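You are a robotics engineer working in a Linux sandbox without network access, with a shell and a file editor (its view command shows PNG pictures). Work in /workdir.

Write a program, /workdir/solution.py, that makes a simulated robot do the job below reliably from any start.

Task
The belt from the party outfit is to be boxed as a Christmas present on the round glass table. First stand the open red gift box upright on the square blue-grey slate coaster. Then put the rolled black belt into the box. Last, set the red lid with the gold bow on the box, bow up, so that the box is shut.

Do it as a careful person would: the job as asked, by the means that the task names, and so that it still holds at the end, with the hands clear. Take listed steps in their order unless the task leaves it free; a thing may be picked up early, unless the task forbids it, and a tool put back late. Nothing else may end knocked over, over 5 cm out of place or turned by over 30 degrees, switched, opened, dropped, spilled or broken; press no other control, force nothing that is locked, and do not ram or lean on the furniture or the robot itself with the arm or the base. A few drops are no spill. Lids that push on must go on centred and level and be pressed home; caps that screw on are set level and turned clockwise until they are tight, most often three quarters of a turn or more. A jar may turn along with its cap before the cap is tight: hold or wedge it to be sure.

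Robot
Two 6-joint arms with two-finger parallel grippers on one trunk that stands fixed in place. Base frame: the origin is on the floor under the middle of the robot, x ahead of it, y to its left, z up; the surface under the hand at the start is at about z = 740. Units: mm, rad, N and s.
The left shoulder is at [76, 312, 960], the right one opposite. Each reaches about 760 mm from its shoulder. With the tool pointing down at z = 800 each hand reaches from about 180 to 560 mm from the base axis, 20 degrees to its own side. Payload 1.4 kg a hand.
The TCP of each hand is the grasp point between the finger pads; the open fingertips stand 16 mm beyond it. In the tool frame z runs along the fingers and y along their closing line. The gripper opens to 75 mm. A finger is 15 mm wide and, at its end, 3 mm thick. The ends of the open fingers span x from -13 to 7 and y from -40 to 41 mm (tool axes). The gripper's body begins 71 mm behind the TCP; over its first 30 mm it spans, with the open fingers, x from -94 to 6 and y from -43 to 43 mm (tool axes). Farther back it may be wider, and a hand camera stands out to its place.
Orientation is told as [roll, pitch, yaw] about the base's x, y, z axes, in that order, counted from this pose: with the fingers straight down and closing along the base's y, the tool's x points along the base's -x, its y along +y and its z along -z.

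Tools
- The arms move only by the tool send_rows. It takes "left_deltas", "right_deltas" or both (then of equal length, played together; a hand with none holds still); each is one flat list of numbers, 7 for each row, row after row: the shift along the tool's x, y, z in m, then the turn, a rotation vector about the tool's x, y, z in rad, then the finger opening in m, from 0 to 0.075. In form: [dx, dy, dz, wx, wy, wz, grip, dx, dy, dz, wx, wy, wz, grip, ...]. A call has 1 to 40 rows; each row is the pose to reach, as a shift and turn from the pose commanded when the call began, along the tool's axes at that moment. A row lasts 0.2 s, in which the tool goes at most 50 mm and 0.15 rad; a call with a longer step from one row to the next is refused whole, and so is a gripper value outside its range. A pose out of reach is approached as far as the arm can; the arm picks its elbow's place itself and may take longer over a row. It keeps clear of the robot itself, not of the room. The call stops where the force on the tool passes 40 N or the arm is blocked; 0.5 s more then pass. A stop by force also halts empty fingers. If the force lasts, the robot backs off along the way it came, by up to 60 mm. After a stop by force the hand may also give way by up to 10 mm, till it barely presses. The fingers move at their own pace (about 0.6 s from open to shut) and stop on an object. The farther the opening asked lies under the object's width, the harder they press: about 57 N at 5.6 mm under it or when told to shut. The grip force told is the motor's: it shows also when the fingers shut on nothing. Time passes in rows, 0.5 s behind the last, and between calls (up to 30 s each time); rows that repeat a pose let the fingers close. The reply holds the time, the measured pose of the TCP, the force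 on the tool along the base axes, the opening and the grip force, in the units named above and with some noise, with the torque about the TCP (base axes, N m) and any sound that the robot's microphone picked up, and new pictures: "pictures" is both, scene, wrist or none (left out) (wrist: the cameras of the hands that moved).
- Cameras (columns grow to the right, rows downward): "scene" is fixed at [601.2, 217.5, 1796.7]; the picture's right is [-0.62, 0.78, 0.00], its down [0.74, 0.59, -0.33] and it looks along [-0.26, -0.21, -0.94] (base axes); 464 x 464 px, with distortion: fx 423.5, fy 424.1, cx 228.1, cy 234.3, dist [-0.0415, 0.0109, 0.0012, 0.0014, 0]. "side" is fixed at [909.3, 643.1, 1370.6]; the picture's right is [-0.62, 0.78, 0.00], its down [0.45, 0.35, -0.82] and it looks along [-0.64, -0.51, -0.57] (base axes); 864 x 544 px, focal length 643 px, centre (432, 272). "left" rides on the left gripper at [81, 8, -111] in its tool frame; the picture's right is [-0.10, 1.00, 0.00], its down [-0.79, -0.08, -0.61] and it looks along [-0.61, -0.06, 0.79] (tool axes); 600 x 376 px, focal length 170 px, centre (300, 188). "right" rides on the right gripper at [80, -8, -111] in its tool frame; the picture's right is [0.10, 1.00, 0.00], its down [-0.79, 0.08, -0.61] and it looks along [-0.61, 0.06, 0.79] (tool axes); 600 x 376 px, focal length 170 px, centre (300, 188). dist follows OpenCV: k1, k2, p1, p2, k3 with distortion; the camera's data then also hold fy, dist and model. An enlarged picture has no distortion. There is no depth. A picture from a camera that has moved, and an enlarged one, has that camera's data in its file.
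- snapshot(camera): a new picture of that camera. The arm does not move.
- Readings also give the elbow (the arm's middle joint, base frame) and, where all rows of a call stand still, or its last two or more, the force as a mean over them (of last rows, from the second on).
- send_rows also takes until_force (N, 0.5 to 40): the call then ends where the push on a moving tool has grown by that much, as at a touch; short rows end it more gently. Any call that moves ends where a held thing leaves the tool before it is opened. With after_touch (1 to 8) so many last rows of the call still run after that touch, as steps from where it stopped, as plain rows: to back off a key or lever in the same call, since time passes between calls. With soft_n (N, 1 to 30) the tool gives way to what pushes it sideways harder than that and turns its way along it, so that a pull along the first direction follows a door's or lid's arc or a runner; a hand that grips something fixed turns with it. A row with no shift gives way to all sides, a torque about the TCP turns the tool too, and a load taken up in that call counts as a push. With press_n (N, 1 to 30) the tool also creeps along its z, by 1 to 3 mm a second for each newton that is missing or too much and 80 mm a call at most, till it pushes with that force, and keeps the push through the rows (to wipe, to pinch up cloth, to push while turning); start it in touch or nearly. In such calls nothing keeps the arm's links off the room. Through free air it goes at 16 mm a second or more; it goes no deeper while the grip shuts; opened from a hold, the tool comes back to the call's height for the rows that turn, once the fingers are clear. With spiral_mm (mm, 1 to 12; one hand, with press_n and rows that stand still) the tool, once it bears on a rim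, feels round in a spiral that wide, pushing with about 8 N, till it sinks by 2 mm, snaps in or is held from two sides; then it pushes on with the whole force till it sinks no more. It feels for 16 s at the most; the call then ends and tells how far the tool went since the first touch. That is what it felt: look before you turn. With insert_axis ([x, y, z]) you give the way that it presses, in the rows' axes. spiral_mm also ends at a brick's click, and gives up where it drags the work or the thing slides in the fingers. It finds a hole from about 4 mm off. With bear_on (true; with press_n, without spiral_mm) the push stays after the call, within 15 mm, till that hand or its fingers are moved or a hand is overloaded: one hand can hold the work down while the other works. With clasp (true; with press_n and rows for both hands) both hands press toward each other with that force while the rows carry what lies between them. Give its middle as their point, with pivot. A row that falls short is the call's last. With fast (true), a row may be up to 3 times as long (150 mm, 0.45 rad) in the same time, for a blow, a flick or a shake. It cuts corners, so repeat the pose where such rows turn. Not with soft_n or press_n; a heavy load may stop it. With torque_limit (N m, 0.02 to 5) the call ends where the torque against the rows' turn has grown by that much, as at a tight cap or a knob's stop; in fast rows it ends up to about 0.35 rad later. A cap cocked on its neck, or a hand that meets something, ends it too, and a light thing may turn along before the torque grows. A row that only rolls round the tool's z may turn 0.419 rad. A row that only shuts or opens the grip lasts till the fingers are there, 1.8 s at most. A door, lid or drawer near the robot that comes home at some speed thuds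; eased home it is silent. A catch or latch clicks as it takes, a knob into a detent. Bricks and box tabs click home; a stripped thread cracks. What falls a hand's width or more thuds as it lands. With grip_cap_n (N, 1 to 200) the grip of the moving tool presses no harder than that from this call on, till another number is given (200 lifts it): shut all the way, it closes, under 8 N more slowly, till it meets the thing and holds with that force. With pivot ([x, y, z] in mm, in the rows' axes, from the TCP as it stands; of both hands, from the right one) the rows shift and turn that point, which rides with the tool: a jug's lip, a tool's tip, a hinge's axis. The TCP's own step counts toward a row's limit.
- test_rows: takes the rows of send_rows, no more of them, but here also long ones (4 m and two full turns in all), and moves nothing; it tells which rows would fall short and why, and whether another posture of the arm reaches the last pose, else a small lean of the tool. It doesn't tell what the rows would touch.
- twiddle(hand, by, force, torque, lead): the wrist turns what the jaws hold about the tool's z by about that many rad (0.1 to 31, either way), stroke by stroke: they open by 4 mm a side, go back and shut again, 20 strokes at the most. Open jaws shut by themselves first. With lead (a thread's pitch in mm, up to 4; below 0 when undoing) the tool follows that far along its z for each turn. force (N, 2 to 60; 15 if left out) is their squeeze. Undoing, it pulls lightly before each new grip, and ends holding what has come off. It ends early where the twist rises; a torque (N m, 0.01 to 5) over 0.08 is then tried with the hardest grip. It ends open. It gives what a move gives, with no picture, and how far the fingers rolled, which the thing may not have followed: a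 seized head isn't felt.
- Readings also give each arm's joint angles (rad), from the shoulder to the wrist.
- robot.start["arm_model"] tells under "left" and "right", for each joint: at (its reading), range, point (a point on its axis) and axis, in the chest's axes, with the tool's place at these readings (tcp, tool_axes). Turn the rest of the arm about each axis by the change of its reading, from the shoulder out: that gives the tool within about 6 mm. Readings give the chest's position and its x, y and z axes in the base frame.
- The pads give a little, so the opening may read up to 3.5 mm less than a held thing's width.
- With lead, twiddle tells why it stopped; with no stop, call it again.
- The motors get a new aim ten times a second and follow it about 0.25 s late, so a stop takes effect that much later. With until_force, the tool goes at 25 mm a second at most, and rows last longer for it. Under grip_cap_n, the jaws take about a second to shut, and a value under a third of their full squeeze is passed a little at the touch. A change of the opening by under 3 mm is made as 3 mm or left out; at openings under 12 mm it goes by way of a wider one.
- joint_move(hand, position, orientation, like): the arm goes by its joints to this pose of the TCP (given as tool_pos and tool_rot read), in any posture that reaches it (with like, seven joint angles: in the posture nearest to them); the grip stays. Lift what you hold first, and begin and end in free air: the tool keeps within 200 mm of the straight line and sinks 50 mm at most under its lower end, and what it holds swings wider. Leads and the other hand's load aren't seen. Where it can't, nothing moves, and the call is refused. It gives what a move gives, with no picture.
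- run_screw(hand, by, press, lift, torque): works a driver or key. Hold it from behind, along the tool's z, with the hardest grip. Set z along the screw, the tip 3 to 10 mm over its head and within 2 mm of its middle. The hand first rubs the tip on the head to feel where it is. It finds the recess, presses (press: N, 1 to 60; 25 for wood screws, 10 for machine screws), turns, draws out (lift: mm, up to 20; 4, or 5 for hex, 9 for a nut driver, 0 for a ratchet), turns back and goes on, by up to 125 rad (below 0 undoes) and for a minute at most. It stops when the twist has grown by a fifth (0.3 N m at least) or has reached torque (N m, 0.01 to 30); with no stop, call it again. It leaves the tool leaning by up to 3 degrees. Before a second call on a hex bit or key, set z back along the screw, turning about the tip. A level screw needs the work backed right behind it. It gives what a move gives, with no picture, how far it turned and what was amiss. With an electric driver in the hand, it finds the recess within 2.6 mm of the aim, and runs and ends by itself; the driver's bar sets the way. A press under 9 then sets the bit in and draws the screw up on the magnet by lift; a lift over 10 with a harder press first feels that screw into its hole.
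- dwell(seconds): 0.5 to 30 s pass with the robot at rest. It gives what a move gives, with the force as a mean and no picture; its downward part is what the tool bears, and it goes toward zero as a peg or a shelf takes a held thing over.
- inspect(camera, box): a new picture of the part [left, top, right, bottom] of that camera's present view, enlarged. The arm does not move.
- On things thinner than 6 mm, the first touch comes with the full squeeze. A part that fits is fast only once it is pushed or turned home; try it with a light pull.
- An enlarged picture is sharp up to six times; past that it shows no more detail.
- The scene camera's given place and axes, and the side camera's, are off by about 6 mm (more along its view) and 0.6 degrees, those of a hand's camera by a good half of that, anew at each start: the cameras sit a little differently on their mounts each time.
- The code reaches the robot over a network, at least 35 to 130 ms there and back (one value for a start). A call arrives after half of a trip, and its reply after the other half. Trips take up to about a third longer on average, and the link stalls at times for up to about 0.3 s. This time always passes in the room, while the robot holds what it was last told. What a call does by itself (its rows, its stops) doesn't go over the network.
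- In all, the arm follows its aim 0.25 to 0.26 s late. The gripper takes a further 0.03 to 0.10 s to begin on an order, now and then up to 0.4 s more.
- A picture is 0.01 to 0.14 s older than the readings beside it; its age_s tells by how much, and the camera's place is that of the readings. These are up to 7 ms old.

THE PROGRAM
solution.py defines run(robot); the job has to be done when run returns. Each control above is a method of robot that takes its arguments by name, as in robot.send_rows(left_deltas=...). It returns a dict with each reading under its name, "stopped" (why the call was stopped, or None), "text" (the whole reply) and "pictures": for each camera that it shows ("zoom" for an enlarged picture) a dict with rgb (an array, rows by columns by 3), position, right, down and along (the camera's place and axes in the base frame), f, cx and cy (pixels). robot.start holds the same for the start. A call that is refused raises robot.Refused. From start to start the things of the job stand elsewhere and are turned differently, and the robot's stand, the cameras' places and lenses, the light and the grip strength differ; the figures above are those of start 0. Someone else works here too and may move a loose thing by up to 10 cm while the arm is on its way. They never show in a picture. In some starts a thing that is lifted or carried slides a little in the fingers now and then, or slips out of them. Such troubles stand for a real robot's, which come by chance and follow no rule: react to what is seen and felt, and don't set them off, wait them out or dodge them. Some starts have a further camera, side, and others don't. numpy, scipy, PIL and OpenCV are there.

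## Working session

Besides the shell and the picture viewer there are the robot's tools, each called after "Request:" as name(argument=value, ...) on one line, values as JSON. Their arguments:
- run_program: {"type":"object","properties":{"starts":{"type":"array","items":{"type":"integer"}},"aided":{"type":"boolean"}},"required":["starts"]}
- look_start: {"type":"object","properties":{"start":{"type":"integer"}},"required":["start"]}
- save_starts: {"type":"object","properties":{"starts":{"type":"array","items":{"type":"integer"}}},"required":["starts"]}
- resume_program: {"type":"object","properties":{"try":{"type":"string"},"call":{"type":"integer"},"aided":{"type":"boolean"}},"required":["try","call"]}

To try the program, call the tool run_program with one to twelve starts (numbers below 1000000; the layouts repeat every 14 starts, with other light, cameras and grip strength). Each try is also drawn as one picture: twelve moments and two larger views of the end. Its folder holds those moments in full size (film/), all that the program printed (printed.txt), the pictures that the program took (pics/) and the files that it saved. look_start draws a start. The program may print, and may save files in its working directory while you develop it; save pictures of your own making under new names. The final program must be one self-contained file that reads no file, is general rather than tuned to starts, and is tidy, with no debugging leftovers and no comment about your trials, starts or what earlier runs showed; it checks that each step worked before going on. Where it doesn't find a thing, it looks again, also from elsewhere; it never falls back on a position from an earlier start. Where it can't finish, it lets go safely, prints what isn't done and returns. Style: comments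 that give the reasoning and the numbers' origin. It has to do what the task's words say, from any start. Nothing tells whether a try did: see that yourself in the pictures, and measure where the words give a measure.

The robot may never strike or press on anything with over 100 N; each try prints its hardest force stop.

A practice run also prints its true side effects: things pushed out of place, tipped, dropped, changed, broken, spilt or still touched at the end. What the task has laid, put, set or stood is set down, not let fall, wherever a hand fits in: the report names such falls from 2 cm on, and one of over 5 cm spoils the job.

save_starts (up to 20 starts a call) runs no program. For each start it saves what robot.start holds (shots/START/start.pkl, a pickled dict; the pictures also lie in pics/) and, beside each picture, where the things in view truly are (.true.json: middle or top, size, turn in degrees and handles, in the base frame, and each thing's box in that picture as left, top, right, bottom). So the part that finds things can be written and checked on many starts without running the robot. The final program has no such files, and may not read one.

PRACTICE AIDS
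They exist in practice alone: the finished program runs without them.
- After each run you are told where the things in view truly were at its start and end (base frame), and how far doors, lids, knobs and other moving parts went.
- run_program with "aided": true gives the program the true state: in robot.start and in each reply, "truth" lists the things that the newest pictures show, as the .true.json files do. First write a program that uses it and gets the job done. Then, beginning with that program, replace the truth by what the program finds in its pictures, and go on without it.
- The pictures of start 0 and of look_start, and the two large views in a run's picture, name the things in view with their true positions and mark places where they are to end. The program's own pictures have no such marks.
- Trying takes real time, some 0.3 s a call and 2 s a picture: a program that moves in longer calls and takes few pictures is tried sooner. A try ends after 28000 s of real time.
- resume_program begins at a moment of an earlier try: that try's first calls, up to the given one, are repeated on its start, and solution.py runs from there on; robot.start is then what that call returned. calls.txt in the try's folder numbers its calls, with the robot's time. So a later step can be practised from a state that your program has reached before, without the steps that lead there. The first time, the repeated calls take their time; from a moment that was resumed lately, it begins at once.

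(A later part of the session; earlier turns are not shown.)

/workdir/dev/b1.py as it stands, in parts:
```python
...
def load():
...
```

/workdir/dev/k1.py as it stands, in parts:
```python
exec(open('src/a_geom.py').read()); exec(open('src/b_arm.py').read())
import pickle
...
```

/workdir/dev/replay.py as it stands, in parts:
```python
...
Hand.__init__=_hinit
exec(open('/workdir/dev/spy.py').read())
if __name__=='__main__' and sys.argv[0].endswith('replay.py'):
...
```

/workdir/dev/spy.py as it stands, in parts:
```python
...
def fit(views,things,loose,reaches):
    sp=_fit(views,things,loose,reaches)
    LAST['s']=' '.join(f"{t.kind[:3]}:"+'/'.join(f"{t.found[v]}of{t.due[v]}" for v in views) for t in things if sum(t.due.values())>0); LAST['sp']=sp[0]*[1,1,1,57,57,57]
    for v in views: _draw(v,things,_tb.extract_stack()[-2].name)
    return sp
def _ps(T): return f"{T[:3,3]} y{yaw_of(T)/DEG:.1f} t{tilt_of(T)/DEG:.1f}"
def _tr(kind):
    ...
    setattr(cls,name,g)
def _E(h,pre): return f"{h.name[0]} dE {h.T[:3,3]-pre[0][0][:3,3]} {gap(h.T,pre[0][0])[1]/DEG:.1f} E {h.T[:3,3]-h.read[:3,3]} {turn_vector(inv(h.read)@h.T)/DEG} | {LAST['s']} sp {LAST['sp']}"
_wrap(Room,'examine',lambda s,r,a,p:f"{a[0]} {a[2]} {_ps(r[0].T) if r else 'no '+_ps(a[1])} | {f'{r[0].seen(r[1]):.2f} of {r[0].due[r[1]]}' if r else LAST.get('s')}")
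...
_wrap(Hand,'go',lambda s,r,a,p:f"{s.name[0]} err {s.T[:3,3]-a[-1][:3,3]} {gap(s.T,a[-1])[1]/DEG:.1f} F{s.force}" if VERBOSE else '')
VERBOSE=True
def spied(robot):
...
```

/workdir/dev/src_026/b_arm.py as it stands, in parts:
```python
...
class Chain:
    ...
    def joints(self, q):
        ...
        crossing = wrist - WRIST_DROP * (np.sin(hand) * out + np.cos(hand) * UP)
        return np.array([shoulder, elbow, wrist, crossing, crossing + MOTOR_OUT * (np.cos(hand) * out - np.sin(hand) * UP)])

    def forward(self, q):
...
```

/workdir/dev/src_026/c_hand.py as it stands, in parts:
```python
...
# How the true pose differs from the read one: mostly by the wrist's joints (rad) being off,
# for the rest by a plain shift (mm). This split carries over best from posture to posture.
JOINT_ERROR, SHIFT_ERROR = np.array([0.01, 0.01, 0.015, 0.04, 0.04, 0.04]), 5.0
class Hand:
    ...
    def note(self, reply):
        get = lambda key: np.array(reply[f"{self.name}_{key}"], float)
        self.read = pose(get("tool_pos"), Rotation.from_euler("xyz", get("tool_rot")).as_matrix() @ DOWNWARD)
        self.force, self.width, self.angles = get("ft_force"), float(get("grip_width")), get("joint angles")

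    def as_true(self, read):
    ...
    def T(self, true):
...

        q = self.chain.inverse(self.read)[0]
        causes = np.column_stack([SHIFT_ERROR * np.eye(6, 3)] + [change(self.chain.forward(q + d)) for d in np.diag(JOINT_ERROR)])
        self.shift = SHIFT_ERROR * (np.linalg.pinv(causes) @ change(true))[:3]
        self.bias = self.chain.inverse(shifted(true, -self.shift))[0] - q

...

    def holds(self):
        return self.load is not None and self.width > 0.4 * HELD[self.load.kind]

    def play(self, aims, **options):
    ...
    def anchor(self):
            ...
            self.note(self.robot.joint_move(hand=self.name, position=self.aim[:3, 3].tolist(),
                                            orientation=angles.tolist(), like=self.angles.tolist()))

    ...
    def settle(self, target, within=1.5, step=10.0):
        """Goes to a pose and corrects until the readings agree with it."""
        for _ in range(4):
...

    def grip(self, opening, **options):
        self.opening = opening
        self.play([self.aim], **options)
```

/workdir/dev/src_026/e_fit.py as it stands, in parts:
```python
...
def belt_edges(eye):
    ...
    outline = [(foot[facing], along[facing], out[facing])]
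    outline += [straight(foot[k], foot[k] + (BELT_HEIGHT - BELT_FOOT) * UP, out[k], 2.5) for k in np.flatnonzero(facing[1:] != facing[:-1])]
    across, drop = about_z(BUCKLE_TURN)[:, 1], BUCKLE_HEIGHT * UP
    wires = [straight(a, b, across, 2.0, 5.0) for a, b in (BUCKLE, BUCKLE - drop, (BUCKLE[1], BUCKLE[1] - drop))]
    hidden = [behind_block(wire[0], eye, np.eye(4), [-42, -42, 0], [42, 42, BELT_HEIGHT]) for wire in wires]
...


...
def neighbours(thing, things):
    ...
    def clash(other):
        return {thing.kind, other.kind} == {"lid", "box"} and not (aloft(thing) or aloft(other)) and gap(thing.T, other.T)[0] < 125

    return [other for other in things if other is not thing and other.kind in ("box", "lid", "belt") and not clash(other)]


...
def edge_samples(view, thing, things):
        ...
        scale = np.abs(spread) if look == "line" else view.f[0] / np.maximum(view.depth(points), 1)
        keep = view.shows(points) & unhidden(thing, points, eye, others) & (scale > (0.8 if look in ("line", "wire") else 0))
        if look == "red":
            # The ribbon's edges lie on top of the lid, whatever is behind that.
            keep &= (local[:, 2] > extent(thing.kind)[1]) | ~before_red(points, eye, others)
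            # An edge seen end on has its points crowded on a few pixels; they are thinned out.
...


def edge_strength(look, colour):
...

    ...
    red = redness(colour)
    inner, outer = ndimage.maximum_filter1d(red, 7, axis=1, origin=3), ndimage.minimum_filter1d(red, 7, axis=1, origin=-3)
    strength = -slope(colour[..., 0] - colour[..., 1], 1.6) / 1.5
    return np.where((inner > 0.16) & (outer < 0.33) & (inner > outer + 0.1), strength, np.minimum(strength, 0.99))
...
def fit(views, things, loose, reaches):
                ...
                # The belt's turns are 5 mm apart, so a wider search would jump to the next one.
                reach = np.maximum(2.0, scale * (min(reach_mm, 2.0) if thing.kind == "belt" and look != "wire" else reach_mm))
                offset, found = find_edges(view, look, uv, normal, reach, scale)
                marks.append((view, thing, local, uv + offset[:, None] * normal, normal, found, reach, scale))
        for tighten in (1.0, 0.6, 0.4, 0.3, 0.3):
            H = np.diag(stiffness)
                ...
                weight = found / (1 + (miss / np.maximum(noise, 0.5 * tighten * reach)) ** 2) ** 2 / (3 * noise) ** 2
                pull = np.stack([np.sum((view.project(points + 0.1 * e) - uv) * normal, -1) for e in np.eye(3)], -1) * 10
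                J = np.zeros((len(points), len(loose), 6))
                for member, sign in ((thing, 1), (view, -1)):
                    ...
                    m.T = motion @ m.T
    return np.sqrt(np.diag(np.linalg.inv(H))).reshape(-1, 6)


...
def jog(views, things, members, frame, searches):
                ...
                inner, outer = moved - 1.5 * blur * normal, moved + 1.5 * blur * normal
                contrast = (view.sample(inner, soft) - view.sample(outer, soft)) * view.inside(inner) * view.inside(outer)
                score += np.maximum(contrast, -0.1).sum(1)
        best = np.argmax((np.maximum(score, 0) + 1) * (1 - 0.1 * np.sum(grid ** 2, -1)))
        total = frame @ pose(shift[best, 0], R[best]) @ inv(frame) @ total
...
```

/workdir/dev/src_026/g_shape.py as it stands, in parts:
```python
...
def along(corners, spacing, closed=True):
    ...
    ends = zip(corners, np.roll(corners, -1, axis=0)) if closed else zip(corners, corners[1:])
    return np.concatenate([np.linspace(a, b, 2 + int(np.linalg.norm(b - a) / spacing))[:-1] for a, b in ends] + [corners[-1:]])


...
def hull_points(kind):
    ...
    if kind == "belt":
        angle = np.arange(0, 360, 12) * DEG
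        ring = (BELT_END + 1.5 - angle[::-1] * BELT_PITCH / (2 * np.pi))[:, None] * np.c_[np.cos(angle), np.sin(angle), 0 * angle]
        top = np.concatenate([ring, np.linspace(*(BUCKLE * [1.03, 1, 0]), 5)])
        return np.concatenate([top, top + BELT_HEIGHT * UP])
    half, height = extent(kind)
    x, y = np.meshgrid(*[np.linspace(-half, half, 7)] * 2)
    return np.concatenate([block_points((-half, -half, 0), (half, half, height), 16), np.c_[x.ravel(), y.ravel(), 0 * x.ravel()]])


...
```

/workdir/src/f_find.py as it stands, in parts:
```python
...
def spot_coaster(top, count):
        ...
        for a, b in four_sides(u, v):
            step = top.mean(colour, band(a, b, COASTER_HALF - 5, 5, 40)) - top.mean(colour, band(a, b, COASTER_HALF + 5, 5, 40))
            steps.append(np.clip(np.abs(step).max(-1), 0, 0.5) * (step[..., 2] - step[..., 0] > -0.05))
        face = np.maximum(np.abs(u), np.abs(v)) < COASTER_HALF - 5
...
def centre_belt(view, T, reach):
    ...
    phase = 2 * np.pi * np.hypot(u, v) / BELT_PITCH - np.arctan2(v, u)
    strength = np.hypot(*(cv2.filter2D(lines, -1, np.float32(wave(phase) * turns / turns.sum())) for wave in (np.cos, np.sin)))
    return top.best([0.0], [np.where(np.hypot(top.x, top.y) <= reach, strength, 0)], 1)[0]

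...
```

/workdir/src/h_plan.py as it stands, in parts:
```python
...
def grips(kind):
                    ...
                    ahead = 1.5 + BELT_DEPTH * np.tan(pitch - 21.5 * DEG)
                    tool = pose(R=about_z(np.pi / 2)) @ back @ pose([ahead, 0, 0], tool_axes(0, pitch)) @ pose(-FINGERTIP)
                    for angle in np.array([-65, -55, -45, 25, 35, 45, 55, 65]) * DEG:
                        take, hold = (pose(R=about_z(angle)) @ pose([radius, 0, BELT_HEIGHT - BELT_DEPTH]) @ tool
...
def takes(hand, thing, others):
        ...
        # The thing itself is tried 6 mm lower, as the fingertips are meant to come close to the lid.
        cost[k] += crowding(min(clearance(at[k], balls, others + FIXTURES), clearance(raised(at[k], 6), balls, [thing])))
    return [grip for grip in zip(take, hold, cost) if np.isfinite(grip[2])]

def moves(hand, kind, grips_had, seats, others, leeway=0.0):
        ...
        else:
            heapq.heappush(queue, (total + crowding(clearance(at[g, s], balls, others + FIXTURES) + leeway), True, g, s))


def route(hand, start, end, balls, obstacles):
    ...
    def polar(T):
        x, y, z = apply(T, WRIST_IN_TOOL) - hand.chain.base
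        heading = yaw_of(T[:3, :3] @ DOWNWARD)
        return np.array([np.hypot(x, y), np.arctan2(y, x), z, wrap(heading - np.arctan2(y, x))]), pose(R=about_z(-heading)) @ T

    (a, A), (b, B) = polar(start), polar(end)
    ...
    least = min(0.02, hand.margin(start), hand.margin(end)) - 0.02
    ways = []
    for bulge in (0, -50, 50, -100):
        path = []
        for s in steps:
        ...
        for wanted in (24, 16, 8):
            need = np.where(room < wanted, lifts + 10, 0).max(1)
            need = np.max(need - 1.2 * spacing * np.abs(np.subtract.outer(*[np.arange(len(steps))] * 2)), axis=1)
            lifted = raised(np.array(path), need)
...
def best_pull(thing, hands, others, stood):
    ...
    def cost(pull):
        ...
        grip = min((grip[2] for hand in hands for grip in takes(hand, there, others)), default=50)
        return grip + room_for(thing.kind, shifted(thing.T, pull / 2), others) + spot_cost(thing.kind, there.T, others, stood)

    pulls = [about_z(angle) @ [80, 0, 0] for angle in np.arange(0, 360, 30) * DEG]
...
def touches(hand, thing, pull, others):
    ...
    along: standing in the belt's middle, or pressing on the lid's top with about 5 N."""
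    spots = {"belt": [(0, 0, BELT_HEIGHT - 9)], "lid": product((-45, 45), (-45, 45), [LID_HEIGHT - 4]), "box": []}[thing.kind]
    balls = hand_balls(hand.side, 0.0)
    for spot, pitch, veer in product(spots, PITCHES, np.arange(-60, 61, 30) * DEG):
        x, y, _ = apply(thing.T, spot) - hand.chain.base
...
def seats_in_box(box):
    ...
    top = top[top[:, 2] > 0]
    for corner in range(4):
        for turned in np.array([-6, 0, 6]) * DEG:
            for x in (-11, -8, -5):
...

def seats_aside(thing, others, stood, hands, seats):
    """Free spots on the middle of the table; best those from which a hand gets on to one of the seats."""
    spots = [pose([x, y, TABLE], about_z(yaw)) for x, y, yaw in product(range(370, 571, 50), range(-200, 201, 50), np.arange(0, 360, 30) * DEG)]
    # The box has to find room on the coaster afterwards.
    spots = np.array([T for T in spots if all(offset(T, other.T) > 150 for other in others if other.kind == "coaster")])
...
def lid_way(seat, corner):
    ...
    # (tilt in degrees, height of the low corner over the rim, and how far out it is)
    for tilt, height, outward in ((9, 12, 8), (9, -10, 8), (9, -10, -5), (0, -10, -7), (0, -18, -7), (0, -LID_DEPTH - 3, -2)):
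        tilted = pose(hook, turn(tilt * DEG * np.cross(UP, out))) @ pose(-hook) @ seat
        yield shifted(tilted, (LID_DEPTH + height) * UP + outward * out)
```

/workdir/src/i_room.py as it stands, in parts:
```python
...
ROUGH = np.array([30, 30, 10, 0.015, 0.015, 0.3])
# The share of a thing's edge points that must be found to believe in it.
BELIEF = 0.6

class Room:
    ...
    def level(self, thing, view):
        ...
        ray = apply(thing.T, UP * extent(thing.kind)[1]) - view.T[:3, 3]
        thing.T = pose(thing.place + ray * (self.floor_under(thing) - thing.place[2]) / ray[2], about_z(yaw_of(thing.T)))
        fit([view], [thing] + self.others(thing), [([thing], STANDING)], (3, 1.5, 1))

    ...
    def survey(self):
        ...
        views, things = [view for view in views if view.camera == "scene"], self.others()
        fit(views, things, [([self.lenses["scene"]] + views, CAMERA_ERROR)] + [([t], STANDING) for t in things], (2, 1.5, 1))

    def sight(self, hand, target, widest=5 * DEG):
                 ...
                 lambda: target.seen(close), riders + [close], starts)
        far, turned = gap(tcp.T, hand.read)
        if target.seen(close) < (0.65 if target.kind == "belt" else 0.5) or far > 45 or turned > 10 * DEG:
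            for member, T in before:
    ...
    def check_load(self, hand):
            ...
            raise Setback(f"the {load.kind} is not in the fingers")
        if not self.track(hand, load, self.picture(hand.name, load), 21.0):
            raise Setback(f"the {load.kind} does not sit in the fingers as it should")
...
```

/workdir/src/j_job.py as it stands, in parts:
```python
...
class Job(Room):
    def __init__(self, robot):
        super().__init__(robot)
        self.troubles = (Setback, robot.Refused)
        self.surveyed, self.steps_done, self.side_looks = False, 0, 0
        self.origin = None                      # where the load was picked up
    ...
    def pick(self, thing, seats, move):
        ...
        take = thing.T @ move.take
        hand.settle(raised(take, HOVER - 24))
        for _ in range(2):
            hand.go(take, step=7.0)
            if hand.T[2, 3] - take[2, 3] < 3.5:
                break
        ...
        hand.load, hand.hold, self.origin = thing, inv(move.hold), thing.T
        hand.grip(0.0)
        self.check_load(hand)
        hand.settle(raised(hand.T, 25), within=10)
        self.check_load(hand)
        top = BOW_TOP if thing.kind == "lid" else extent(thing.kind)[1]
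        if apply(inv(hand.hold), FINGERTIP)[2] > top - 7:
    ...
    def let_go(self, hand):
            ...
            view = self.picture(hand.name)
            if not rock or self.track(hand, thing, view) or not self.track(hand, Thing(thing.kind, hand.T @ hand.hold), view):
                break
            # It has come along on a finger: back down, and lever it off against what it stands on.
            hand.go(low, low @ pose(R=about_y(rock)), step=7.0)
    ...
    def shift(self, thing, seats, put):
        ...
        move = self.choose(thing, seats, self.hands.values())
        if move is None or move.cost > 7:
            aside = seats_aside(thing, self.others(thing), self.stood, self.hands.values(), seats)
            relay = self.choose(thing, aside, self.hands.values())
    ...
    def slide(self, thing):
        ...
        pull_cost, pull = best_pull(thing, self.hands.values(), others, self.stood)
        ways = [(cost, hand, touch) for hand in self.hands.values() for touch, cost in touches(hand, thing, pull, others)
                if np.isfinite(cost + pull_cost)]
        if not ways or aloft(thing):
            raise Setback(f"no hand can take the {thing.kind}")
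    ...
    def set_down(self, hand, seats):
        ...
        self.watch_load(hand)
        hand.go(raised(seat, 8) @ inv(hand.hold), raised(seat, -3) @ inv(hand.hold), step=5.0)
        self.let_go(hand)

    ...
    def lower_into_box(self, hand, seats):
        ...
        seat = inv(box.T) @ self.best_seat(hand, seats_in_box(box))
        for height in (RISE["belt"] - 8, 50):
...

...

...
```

```bash
cd /workdir && cp -r src dev/src_033 && python3 - <<'E'
exec(open('dev/sub.py').read())
# ---- wrapping
sub('src/b_arm.py','''        return np.array([shoulder, elbow, wrist, crossing, crossing + MOTOR_OUT * (np.cos(hand) * out - np.sin(hand) * UP)])
''','''        motor = crossing + MOTOR_OUT * (np.cos(hand) * out - np.sin(hand) * UP)
        return np.array([shoulder, elbow, wrist, crossing, motor])
''')
sub('src/c_hand.py','''        causes = np.column_stack([SHIFT_ERROR * np.eye(6, 3)] + [change(self.chain.forward(q + d)) for d in np.diag(JOINT_ERROR)])
''','''        by_joints = [change(self.chain.forward(q + error)) for error in np.diag(JOINT_ERROR)]
        causes = np.column_stack([SHIFT_ERROR * np.eye(6, 3)] + by_joints)
''')
sub('src/c_hand.py','''        get = lambda key: np.array(reply[f"{self.name}_{key}"], float)
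        self.read = pose(get("tool_pos"), Rotation.from_euler("xyz", get("tool_rot")).as_matrix() @ DOWNWARD)
        self.force, self.width, self.angles = get("ft_force"), float(get("grip_width")), get("joint angles")
''','''        position, orientation, self.width, self.angles = (
            reply[f"{self.name}_{key}"] for key in ("tool_pos", "tool_rot", "grip_width", "joint angles"))
        self.read = pose(position, Rotation.from_euler("xyz", orientation).as_matrix() @ DOWNWARD)
''')
sub('src/c_hand.py','like=self.angles.tolist()','like=list(self.angles)')
sub('src/c_hand.py','''    def grip(self, opening, **options):
        self.opening = opening
        self.play([self.aim], **options)''','''    def grip(self, opening):
        self.opening = opening
        self.play([self.aim])''')
sub('src/c_hand.py','''# for the rest by a plain shift (mm). This split carries over best from posture to posture.''','''# for the rest by a plain shift (mm). Held as joint errors, it carries over to other postures.''')
sub('src/c_hand.py','''    def holds(self):
''','''    def holds(self):
        """Empty fingers shut to 0; even a thing at the very tips keeps them apart."""
''')
sub('src/c_hand.py','''        """Goes to a pose and corrects until the readings agree with it."""''','''        """Goes to a pose and corrects until the readings agree with it. A turn counts by how
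        far it moves the edge of a held thing, 70 mm away."""''')
sub('src/e_fit.py','''    outline += [straight(foot[k], foot[k] + (BELT_HEIGHT - BELT_FOOT) * UP, out[k], 2.5) for k in np.flatnonzero(facing[1:] != facing[:-1])]
''','''    outline += [straight(foot[k], foot[k] + (BELT_HEIGHT - BELT_FOOT) * UP, out[k], 2.5)
                for k in np.flatnonzero(facing[1:] != facing[:-1])]
''')
sub('src/e_fit.py','''        return {thing.kind, other.kind} == {"lid", "box"} and not (aloft(thing) or aloft(other)) and gap(thing.T, other.T)[0] < 125

    return [other for other in things if other is not thing and other.kind in ("box", "lid", "belt") and not clash(other)]
''','''        both_on_table = {thing.kind, other.kind} == {"lid", "box"} and not (aloft(thing) or aloft(other))
        return both_on_table and gap(thing.T, other.T)[0] < BOX_HALF + LID_HALF - 10

    return [t for t in things if t is not thing and t.kind in ("box", "lid", "belt") and not clash(t)]
''')
sub('src/e_fit.py','''        keep = view.shows(points) & unhidden(thing, points, eye, others) & (scale > (0.8 if look in ("line", "wire") else 0))
        if look == "red":''','''        keep = view.shows(points) & unhidden(thing, points, eye, others)
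        if look in ("line", "wire"):
            keep &= scale > 0.8         # else they are under 3 pixels wide
        if look == "red":''')
sub('src/e_fit.py','''    inner, outer = ndimage.maximum_filter1d(red, 7, axis=1, origin=3), ndimage.minimum_filter1d(red, 7, axis=1, origin=-3)
''','''    inner = ndimage.maximum_filter1d(red, 7, axis=1, origin=3)
    outer = ndimage.minimum_filter1d(red, 7, axis=1, origin=-3)
''')
sub('src/e_fit.py','''                reach = np.maximum(2.0, scale * (min(reach_mm, 2.0) if thing.kind == "belt" and look != "wire" else reach_mm))
                offset, found = find_edges(view, look, uv, normal, reach, scale)
                marks.append((view, thing, local, uv + offset[:, None] * normal, normal, found, reach, scale))
''','''                narrow = thing.kind == "belt" and look != "wire"
                reach = np.maximum(2.0, scale * (min(reach_mm, 2.0) if narrow else reach_mm))
                aside, found = find_edges(view, look, uv, normal, reach, scale)
                marks.append((view, thing, local, uv + aside[:, None] * normal, normal, found, reach, scale))
        # Gauss-Newton steps, which give less and less weight to marks that lie far off.
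''')
sub('src/e_fit.py','''                pull = np.stack([np.sum((view.project(points + 0.1 * e) - uv) * normal, -1) for e in np.eye(3)], -1) * 10
''','''                pull = np.sum((view.project(points + 0.1 * np.eye(3)[:, None]) - uv) * normal, -1).T / 0.1
''')
sub('src/e_fit.py','''    return np.sqrt(np.diag(np.linalg.inv(H))).reshape(-1, 6)
''','')
sub('src/e_fit.py','''                contrast = (view.sample(inner, soft) - view.sample(outer, soft)) * view.inside(inner) * view.inside(outer)
                score += np.maximum(contrast, -0.1).sum(1)
''','''                contrast = view.sample(inner, soft) - view.sample(outer, soft)
                score += np.maximum(contrast * view.inside(inner) * view.inside(outer), -0.1).sum(1)
''')
sub('src/f_find.py','''            step = top.mean(colour, band(a, b, COASTER_HALF - 5, 5, 40)) - top.mean(colour, band(a, b, COASTER_HALF + 5, 5, 40))
''','''            inner, outer = (top.mean(colour, band(a, b, COASTER_HALF + aside, 5, 40)) for aside in (-5, 5))
            step = inner - outer
''')
sub('src/f_find.py','''    strength = np.hypot(*(cv2.filter2D(lines, -1, np.float32(wave(phase) * turns / turns.sum())) for wave in (np.cos, np.sin)))
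''','''    waves = (np.float32(wave(phase) * turns / turns.sum()) for wave in (np.cos, np.sin))
    strength = np.hypot(*(cv2.filter2D(lines, -1, wave) for wave in waves))
''')
sub('src/g_shape.py','''    return np.concatenate([np.linspace(a, b, 2 + int(np.linalg.norm(b - a) / spacing))[:-1] for a, b in ends] + [corners[-1:]])
''','''    lines = [np.linspace(a, b, 2 + int(np.linalg.norm(b - a) / spacing))[:-1] for a, b in ends]
    return np.concatenate(lines + [corners[-1:]])
''')
sub('src/g_shape.py','''        angle = np.arange(0, 360, 12) * DEG
        ring = (BELT_END + 1.5 - angle[::-1] * BELT_PITCH / (2 * np.pi))[:, None] * np.c_[np.cos(angle), np.sin(angle), 0 * angle]
        top = np.concatenate([ring, np.linspace(*(BUCKLE * [1.03, 1, 0]), 5)])
        return np.concatenate([top, top + BELT_HEIGHT * UP])
''','''        middle, _, out = coil(-np.arange(0, 360, 12) * DEG)
        foot = np.concatenate([middle + BELT_THICK / 2 * out, np.linspace(*(BUCKLE * [1.03, 1, 0]), 5)])
        return np.concatenate([foot, foot + BELT_HEIGHT * UP])
''')
sub('src/g_shape.py','''    return np.concatenate([block_points((-half, -half, 0), (half, half, height), 16), np.c_[x.ravel(), y.ravel(), 0 * x.ravel()]])
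''','''    underside = np.c_[x.ravel(), y.ravel(), np.zeros(x.size)]
    return np.concatenate([block_points((-half, -half, 0), (half, half, height), 16), underside])
''')
sub('src/h_plan.py','''                    tool = pose(R=about_z(np.pi / 2)) @ back @ pose([ahead, 0, 0], tool_axes(0, pitch)) @ pose(-FINGERTIP)
''','''                    tip = pose(R=about_z(np.pi / 2)) @ back @ pose([ahead, 0, 0], tool_axes(0, pitch))
                    tool = tip @ pose(-FINGERTIP)
''')
sub('src/h_plan.py','''        cost[k] += crowding(min(clearance(at[k], balls, others + FIXTURES), clearance(raised(at[k], 6), balls, [thing])))
''','''        room = min(clearance(at[k], balls, others + FIXTURES), clearance(raised(at[k], 6), balls, [thing]))
        cost[k] += crowding(room)
''')
sub('src/h_plan.py','''            heapq.heappush(queue, (total + crowding(clearance(at[g, s], balls, others + FIXTURES) + leeway), True, g, s))
''','''            room = clearance(at[g, s], balls, others + FIXTURES) + leeway
            heapq.heappush(queue, (total + crowding(room), True, g, s))
''')
sub('src/h_plan.py','''        heading = yaw_of(T[:3, :3] @ DOWNWARD)
        return np.array([np.hypot(x, y), np.arctan2(y, x), z, wrap(heading - np.arctan2(y, x))]), pose(R=about_z(-heading)) @ T
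''','''        heading, azimuth = yaw_of(T[:3, :3] @ DOWNWARD), np.arctan2(y, x)
        return np.array([np.hypot(x, y), azimuth, z, wrap(heading - azimuth)]), pose(R=about_z(-heading)) @ T
''')
sub('src/h_plan.py','''    ways = []
    for bulge''','''    ways = []
    # The way may bulge in or out. 24 mm of room cover the hand's error twice; less will do at a cost.
    for bulge''')
sub('src/h_plan.py','''            need = np.where(room < wanted, lifts + 10, 0).max(1)
''','''            # The lift that each pose needs, with ramps of 50 degrees before and after.
            need = np.where(room < wanted, lifts + 10, 0).max(1)
''')
sub('src/h_plan.py','''        return grip + room_for(thing.kind, shifted(thing.T, pull / 2), others) + spot_cost(thing.kind, there.T, others, stood)
''','''        midway = room_for(thing.kind, shifted(thing.T, pull / 2), others)
        return grip + midway + spot_cost(thing.kind, there.T, others, stood)
''')
sub('src/h_plan.py','''    spots = {"belt": [(0, 0, BELT_HEIGHT - 9)], "lid": product((-45, 45), (-45, 45), [LID_HEIGHT - 4]), "box": []}[thing.kind]
    balls = hand_balls(hand.side, 0.0)
    for spot, pitch, veer in product(spots, PITCHES,''','''    spots = {"belt": [(0, 0, BELT_HEIGHT - 9)], "lid": product((-45, 45), (-45, 45), [LID_HEIGHT - 4]), "box": []}
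    balls = hand_balls(hand.side, 0.0)
    for spot, pitch, veer in product(spots[thing.kind], PITCHES,''')
cut('src/h_plan.py','''    for corner in range(4):
        for turned''','def seats_aside','''    # The buckle's end lies 3 degrees off the belt's x axis, and 34 mm beyond the coil.
    for corner, yaw, x, y in product(range(4), np.array([37, 43, 49]) * DEG, (-11, -8, -5), (-11, -8, -5)):
        T = box.T @ pose(R=about_z(corner * np.pi / 2)) @ pose([x, y, BOX_FLOOR], about_z(yaw))
        yield T, crowding(clearance(T, (top, 0), [box]))


''')
sub('src/h_plan.py','''    spots = [pose([x, y, TABLE], about_z(yaw)) for x, y, yaw in product(range(370, 571, 50), range(-200, 201, 50), np.arange(0, 360, 30) * DEG)]
''','''    spots = [shifted(MIDDLE @ pose(R=about_z(yaw * DEG)), [x, y, 0])
             for x, y, yaw in product(range(-70, 131, 50), range(-200, 201, 50), range(0, 360, 30))]
''')
sub('src/h_plan.py','''    for tilt, height, outward in ((9, 12, 8), (9, -10, 8), (9, -10, -5), (0, -10, -7), (0, -18, -7), (0, -LID_DEPTH - 3, -2)):
''','''    stages = (9, 12, 8), (9, -10, 8), (9, -10, -5), (0, -10, -7), (0, -18, -7), (0, -LID_DEPTH - 3, -2)
    for tilt, height, outward in stages:
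''')
sub('src/i_room.py','''        thing.T = pose(thing.place + ray * (self.floor_under(thing) - thing.place[2]) / ray[2], about_z(yaw_of(thing.T)))
''','''        rise = self.floor_under(thing) - thing.place[2]
        thing.T = pose(thing.place + ray * rise / ray[2], about_z(yaw_of(thing.T)))
''')
sub('src/i_room.py','''        fit(views, things, [([self.lenses["scene"]] + views, CAMERA_ERROR)] + [([t], STANDING) for t in things], (2, 1.5, 1))
''','''        loose = [([self.lenses["scene"]] + views, CAMERA_ERROR)] + [([t], STANDING) for t in things]
        fit(views, things, loose, (2, 1.5, 1))
''')
sub('src/i_room.py','''# The share of a thing's edge points that must be found to believe in it.
''','''# The share of a thing's edge points that must be found to believe in it. A model in the right
# place finds over 0.75 of them, even with some glare; in a wrong place it finds under 0.45.
''')
sub('src/i_room.py','''        far, turned = gap(tcp.T, hand.read)
''','''        # A hand is never 45 mm or 10 degrees off its readings; then it is the target that has moved.
        far, turned = gap(tcp.T, hand.read)
''')
sub('src/i_room.py','''        if not self.track(hand, load, self.picture(hand.name, load), 21.0):''','''        # No grip is deeper than 21 mm, so nothing slides farther and stays.
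        if not self.track(hand, load, self.picture(hand.name, load), 21.0):''')
# ---- job
sub('src/j_job.py','''        self.troubles = (Setback, robot.Refused)
''','''        # A fit to a useless picture may also fail in the numerics.
        self.troubles = (Setback, robot.Refused, ValueError, cv2.error)
''')
sub('src/j_job.py','''            if not rock or self.track(hand, thing, view) or not self.track(hand, Thing(thing.kind, hand.T @ hand.hold), view):
                break
''','''            on_finger = Thing(thing.kind, hand.T @ hand.hold)
            if not rock or self.track(hand, thing, view) or not self.track(hand, on_finger, view):
                break
''')
sub('src/j_job.py','''        hand.settle(raised(take, HOVER - 24))
        for _ in range(2):
''','''        hand.settle(raised(take, HOVER - 24))
        # Friction leaves the hand up to 3 mm high; beyond that the fingers stand on something.
        for _ in range(2):
''')
sub('src/j_job.py','''        hand.grip(0.0)
        self.check_load(hand)
        hand.settle(raised(hand.T, 25), within=10)
''','''        hand.grip(0.0)
        self.check_load(hand)
        # Under its load the arm sags by 5 to 10 mm, so 25 mm are needed to be clear of the table.
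        hand.settle(raised(hand.T, 25), within=10)
''')
sub('src/j_job.py','''        if move is None or move.cost > 7:
''','''        # Easy moves cost under 4; over 7, a joint is within 3 degrees of its end or room is scant.
        if move is None or move.cost > 7:
''')
sub('src/j_job.py','''        ways = [(cost, hand, touch) for hand in self.hands.values() for touch, cost in touches(hand, thing, pull, others)
                if np.isfinite(cost + pull_cost)]
''','''        ways = [(cost, hand, touch) for hand in self.hands.values()
                for touch, cost in touches(hand, thing, pull, others) if np.isfinite(cost + pull_cost)]
''')
sub('src/j_job.py','''        hand.go(raised(seat, 8) @ inv(hand.hold), raised(seat, -3) @ inv(hand.hold), step=5.0)
''','''        # 3 mm past the seat make up for the error in height; the soft arm answers with a few newtons.
        hand.go(raised(seat, 8) @ inv(hand.hold), raised(seat, -3) @ inv(hand.hold), step=5.0)
''')
sub('src/j_job.py','''        for height in (RISE["belt"] - 8, 50):
''','''        # The belt has some 6 mm of room, so it is placed anew just over the rim and halfway down.
        for height in (RISE["belt"] - 8, 50):
''')
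sub('src/j_job.py','''            balls = hand_balls(hand.side, hand.width)
            return min(hand.margin(np.array(way(corner))).min(), clearance(np.array(way(corner)), balls, FIXTURES).min() / 60)
''','''            path, balls = np.array(way(corner)), hand_balls(hand.side, hand.width)
            return min(hand.margin(path).min(), clearance(path, balls, FIXTURES).min() / 60)
''')
sub('src/j_job.py','''                if hand.T[2, 3] - T[2, 3] > 11:     # it rests on the rim
''','''                if hand.T[2, 3] - T[2, 3] > 11:     # more than friction explains: it rests on the rim
''')
sub('src/j_job.py','''        spots = [pose(box.place + about_z(heading) @ [-90, 0, 165], tool_axes(heading, 35 * DEG)) for heading in np.arange(-90, 91, 20) * DEG]
''','''        spots = [pose(box.place + about_z(heading) @ [-90, 0, 165], tool_axes(heading, 35 * DEG))
                 for heading in np.arange(-90, 91, 20) * DEG]
''')
sub('src/j_job.py','''            if offset(box.T, things["coaster"].T) > 90:
''','''            if offset(box.T, things["coaster"].T) > 90:     # nearer, the box hides too much of it
''')
sub('dev/spy.py','''    sp=_fit(views,things,loose,reaches)
''','''    _fit(views,things,loose,reaches)
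''')
sub('dev/spy.py',"; LAST['sp']=sp[0]*[1,1,1,57,57,57]",'')
sub('dev/spy.py','    return sp\n','')
sub('dev/spy.py'," sp {LAST['sp']}",'')
sub('dev/spy.py','VERBOSE=True','''_note=Hand.note
def _n(s,r): _note(s,r); s.force=np.array(r[s.name+'_ft_force'])
Hand.note=_n
VERBOSE=True''')
E
cat > dev/build.sh <<'E'
#!/bin/bash
# usage: build.sh [extra.py ...] -> joins the src parts and the extras into solution.py
cd /workdir; python3 - "$@" <<'P'
import glob,sys
parts=[open(f).read().strip('\n') for f in sorted(glob.glob('src/[a-y]_*.py'))+sys.argv[1:]]
open('solution.py','w').write('\n\n\n'.join(parts)+'\n')
P
python3 -m py_compile solution.py
E
dev/build.sh; grep -n '.\{121,\}' solution.py | cut -c1-160; python3 - <<'E'
import pickle
s=pickle.load(open('/workdir/shots/0/start.pkl','rb')); print(type(s['left_joint angles']),type(s['left_joint angles'][0]),type(s['left_grip_width']),type(s['left_tool_pos']))
import numpy as np
ns={}; old={}
import glob
for f in sorted(glob.glob('/workdir/dev/src_033/[a-y]_*.py')): exec(open(f).read(),old)
exec(open('/workdir/solution.py').read(),ns)
a,b=old['hull_points']('belt'),ns['hull_points']('belt')
print(a.shape,b.shape,np.linalg.norm(a[:,None]-b[None],axis=-1).min(1).max())
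E
```

```text
<class 'list'> <class 'float'> <class 'float'> <class 'list'>
(70, 3) (70, 3) 5.012333333333331
```

```bash
cd /workdir && ls && wc -l src/* solution.py && cat dev/build.sh && diff dev/src_033/g_shape.py src/g_shape.py
```

```text
__pycache__
dev
pics
runs
shots
solution.py
src
src_old
start0
view
   113 src/a_geom.py
    58 src/b_arm.py
   124 src/c_hand.py
    61 src/d_view.py
   383 src/e_fit.py
   142 src/f_find.py
    88 src/g_shape.py
   238 src/h_plan.py
   224 src/i_room.py
   363 src/j_job.py
  1801 solution.py
  3595 total
#!/bin/bash
# usage: build.sh [extra.py ...] -> joins the src parts and the extras into solution.py
cd /workdir; python3 - "$@" <<'P'
import glob,sys
parts=[open(f).read().strip('\n') for f in sorted(glob.glob('src/[a-y]_*.py'))+sys.argv[1:]]
open('solution.py','w').write('\n\n\n'.join(parts)+'\n')
P
python3 -m py_compile solution.py
12c12,13
<     return np.concatenate([np.linspace(a, b, 2 + int(np.linalg.norm(b - a) / spacing))[:-1] for a, b in ends] + [corners[-1:]])
---
>     lines = [np.linspace(a, b, 2 + int(np.linalg.norm(b - a) / spacing))[:-1] for a, b in ends]
>     return np.concatenate(lines + [corners[-1:]])
37,40c38,40
<         angle = np.arange(0, 360, 12) * DEG
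<         ring = (BELT_END + 1.5 - angle[::-1] * BELT_PITCH / (2 * np.pi))[:, None] * np.c_[np.cos(angle), np.sin(angle), 0 * angle]
<         top = np.concatenate([ring, np.linspace(*(BUCKLE * [1.03, 1, 0]), 5)])
<         return np.concatenate([top, top + BELT_HEIGHT * UP])
---
>         middle, _, out = coil(-np.arange(0, 360, 12) * DEG)
>         foot = np.concatenate([middle + BELT_THICK / 2 * out, np.linspace(*(BUCKLE * [1.03, 1, 0]), 5)])
>         return np.concatenate([foot, foot + BELT_HEIGHT * UP])
43c43,44
<     return np.concatenate([block_points((-half, -half, 0), (half, half, height), 16), np.c_[x.ravel(), y.ravel(), 0 * x.ravel()]])
---
>     underside = np.c_[x.ravel(), y.ravel(), np.zeros(x.size)]
>     return np.concatenate([block_points((-half, -half, 0), (half, half, height), 16), underside])
```

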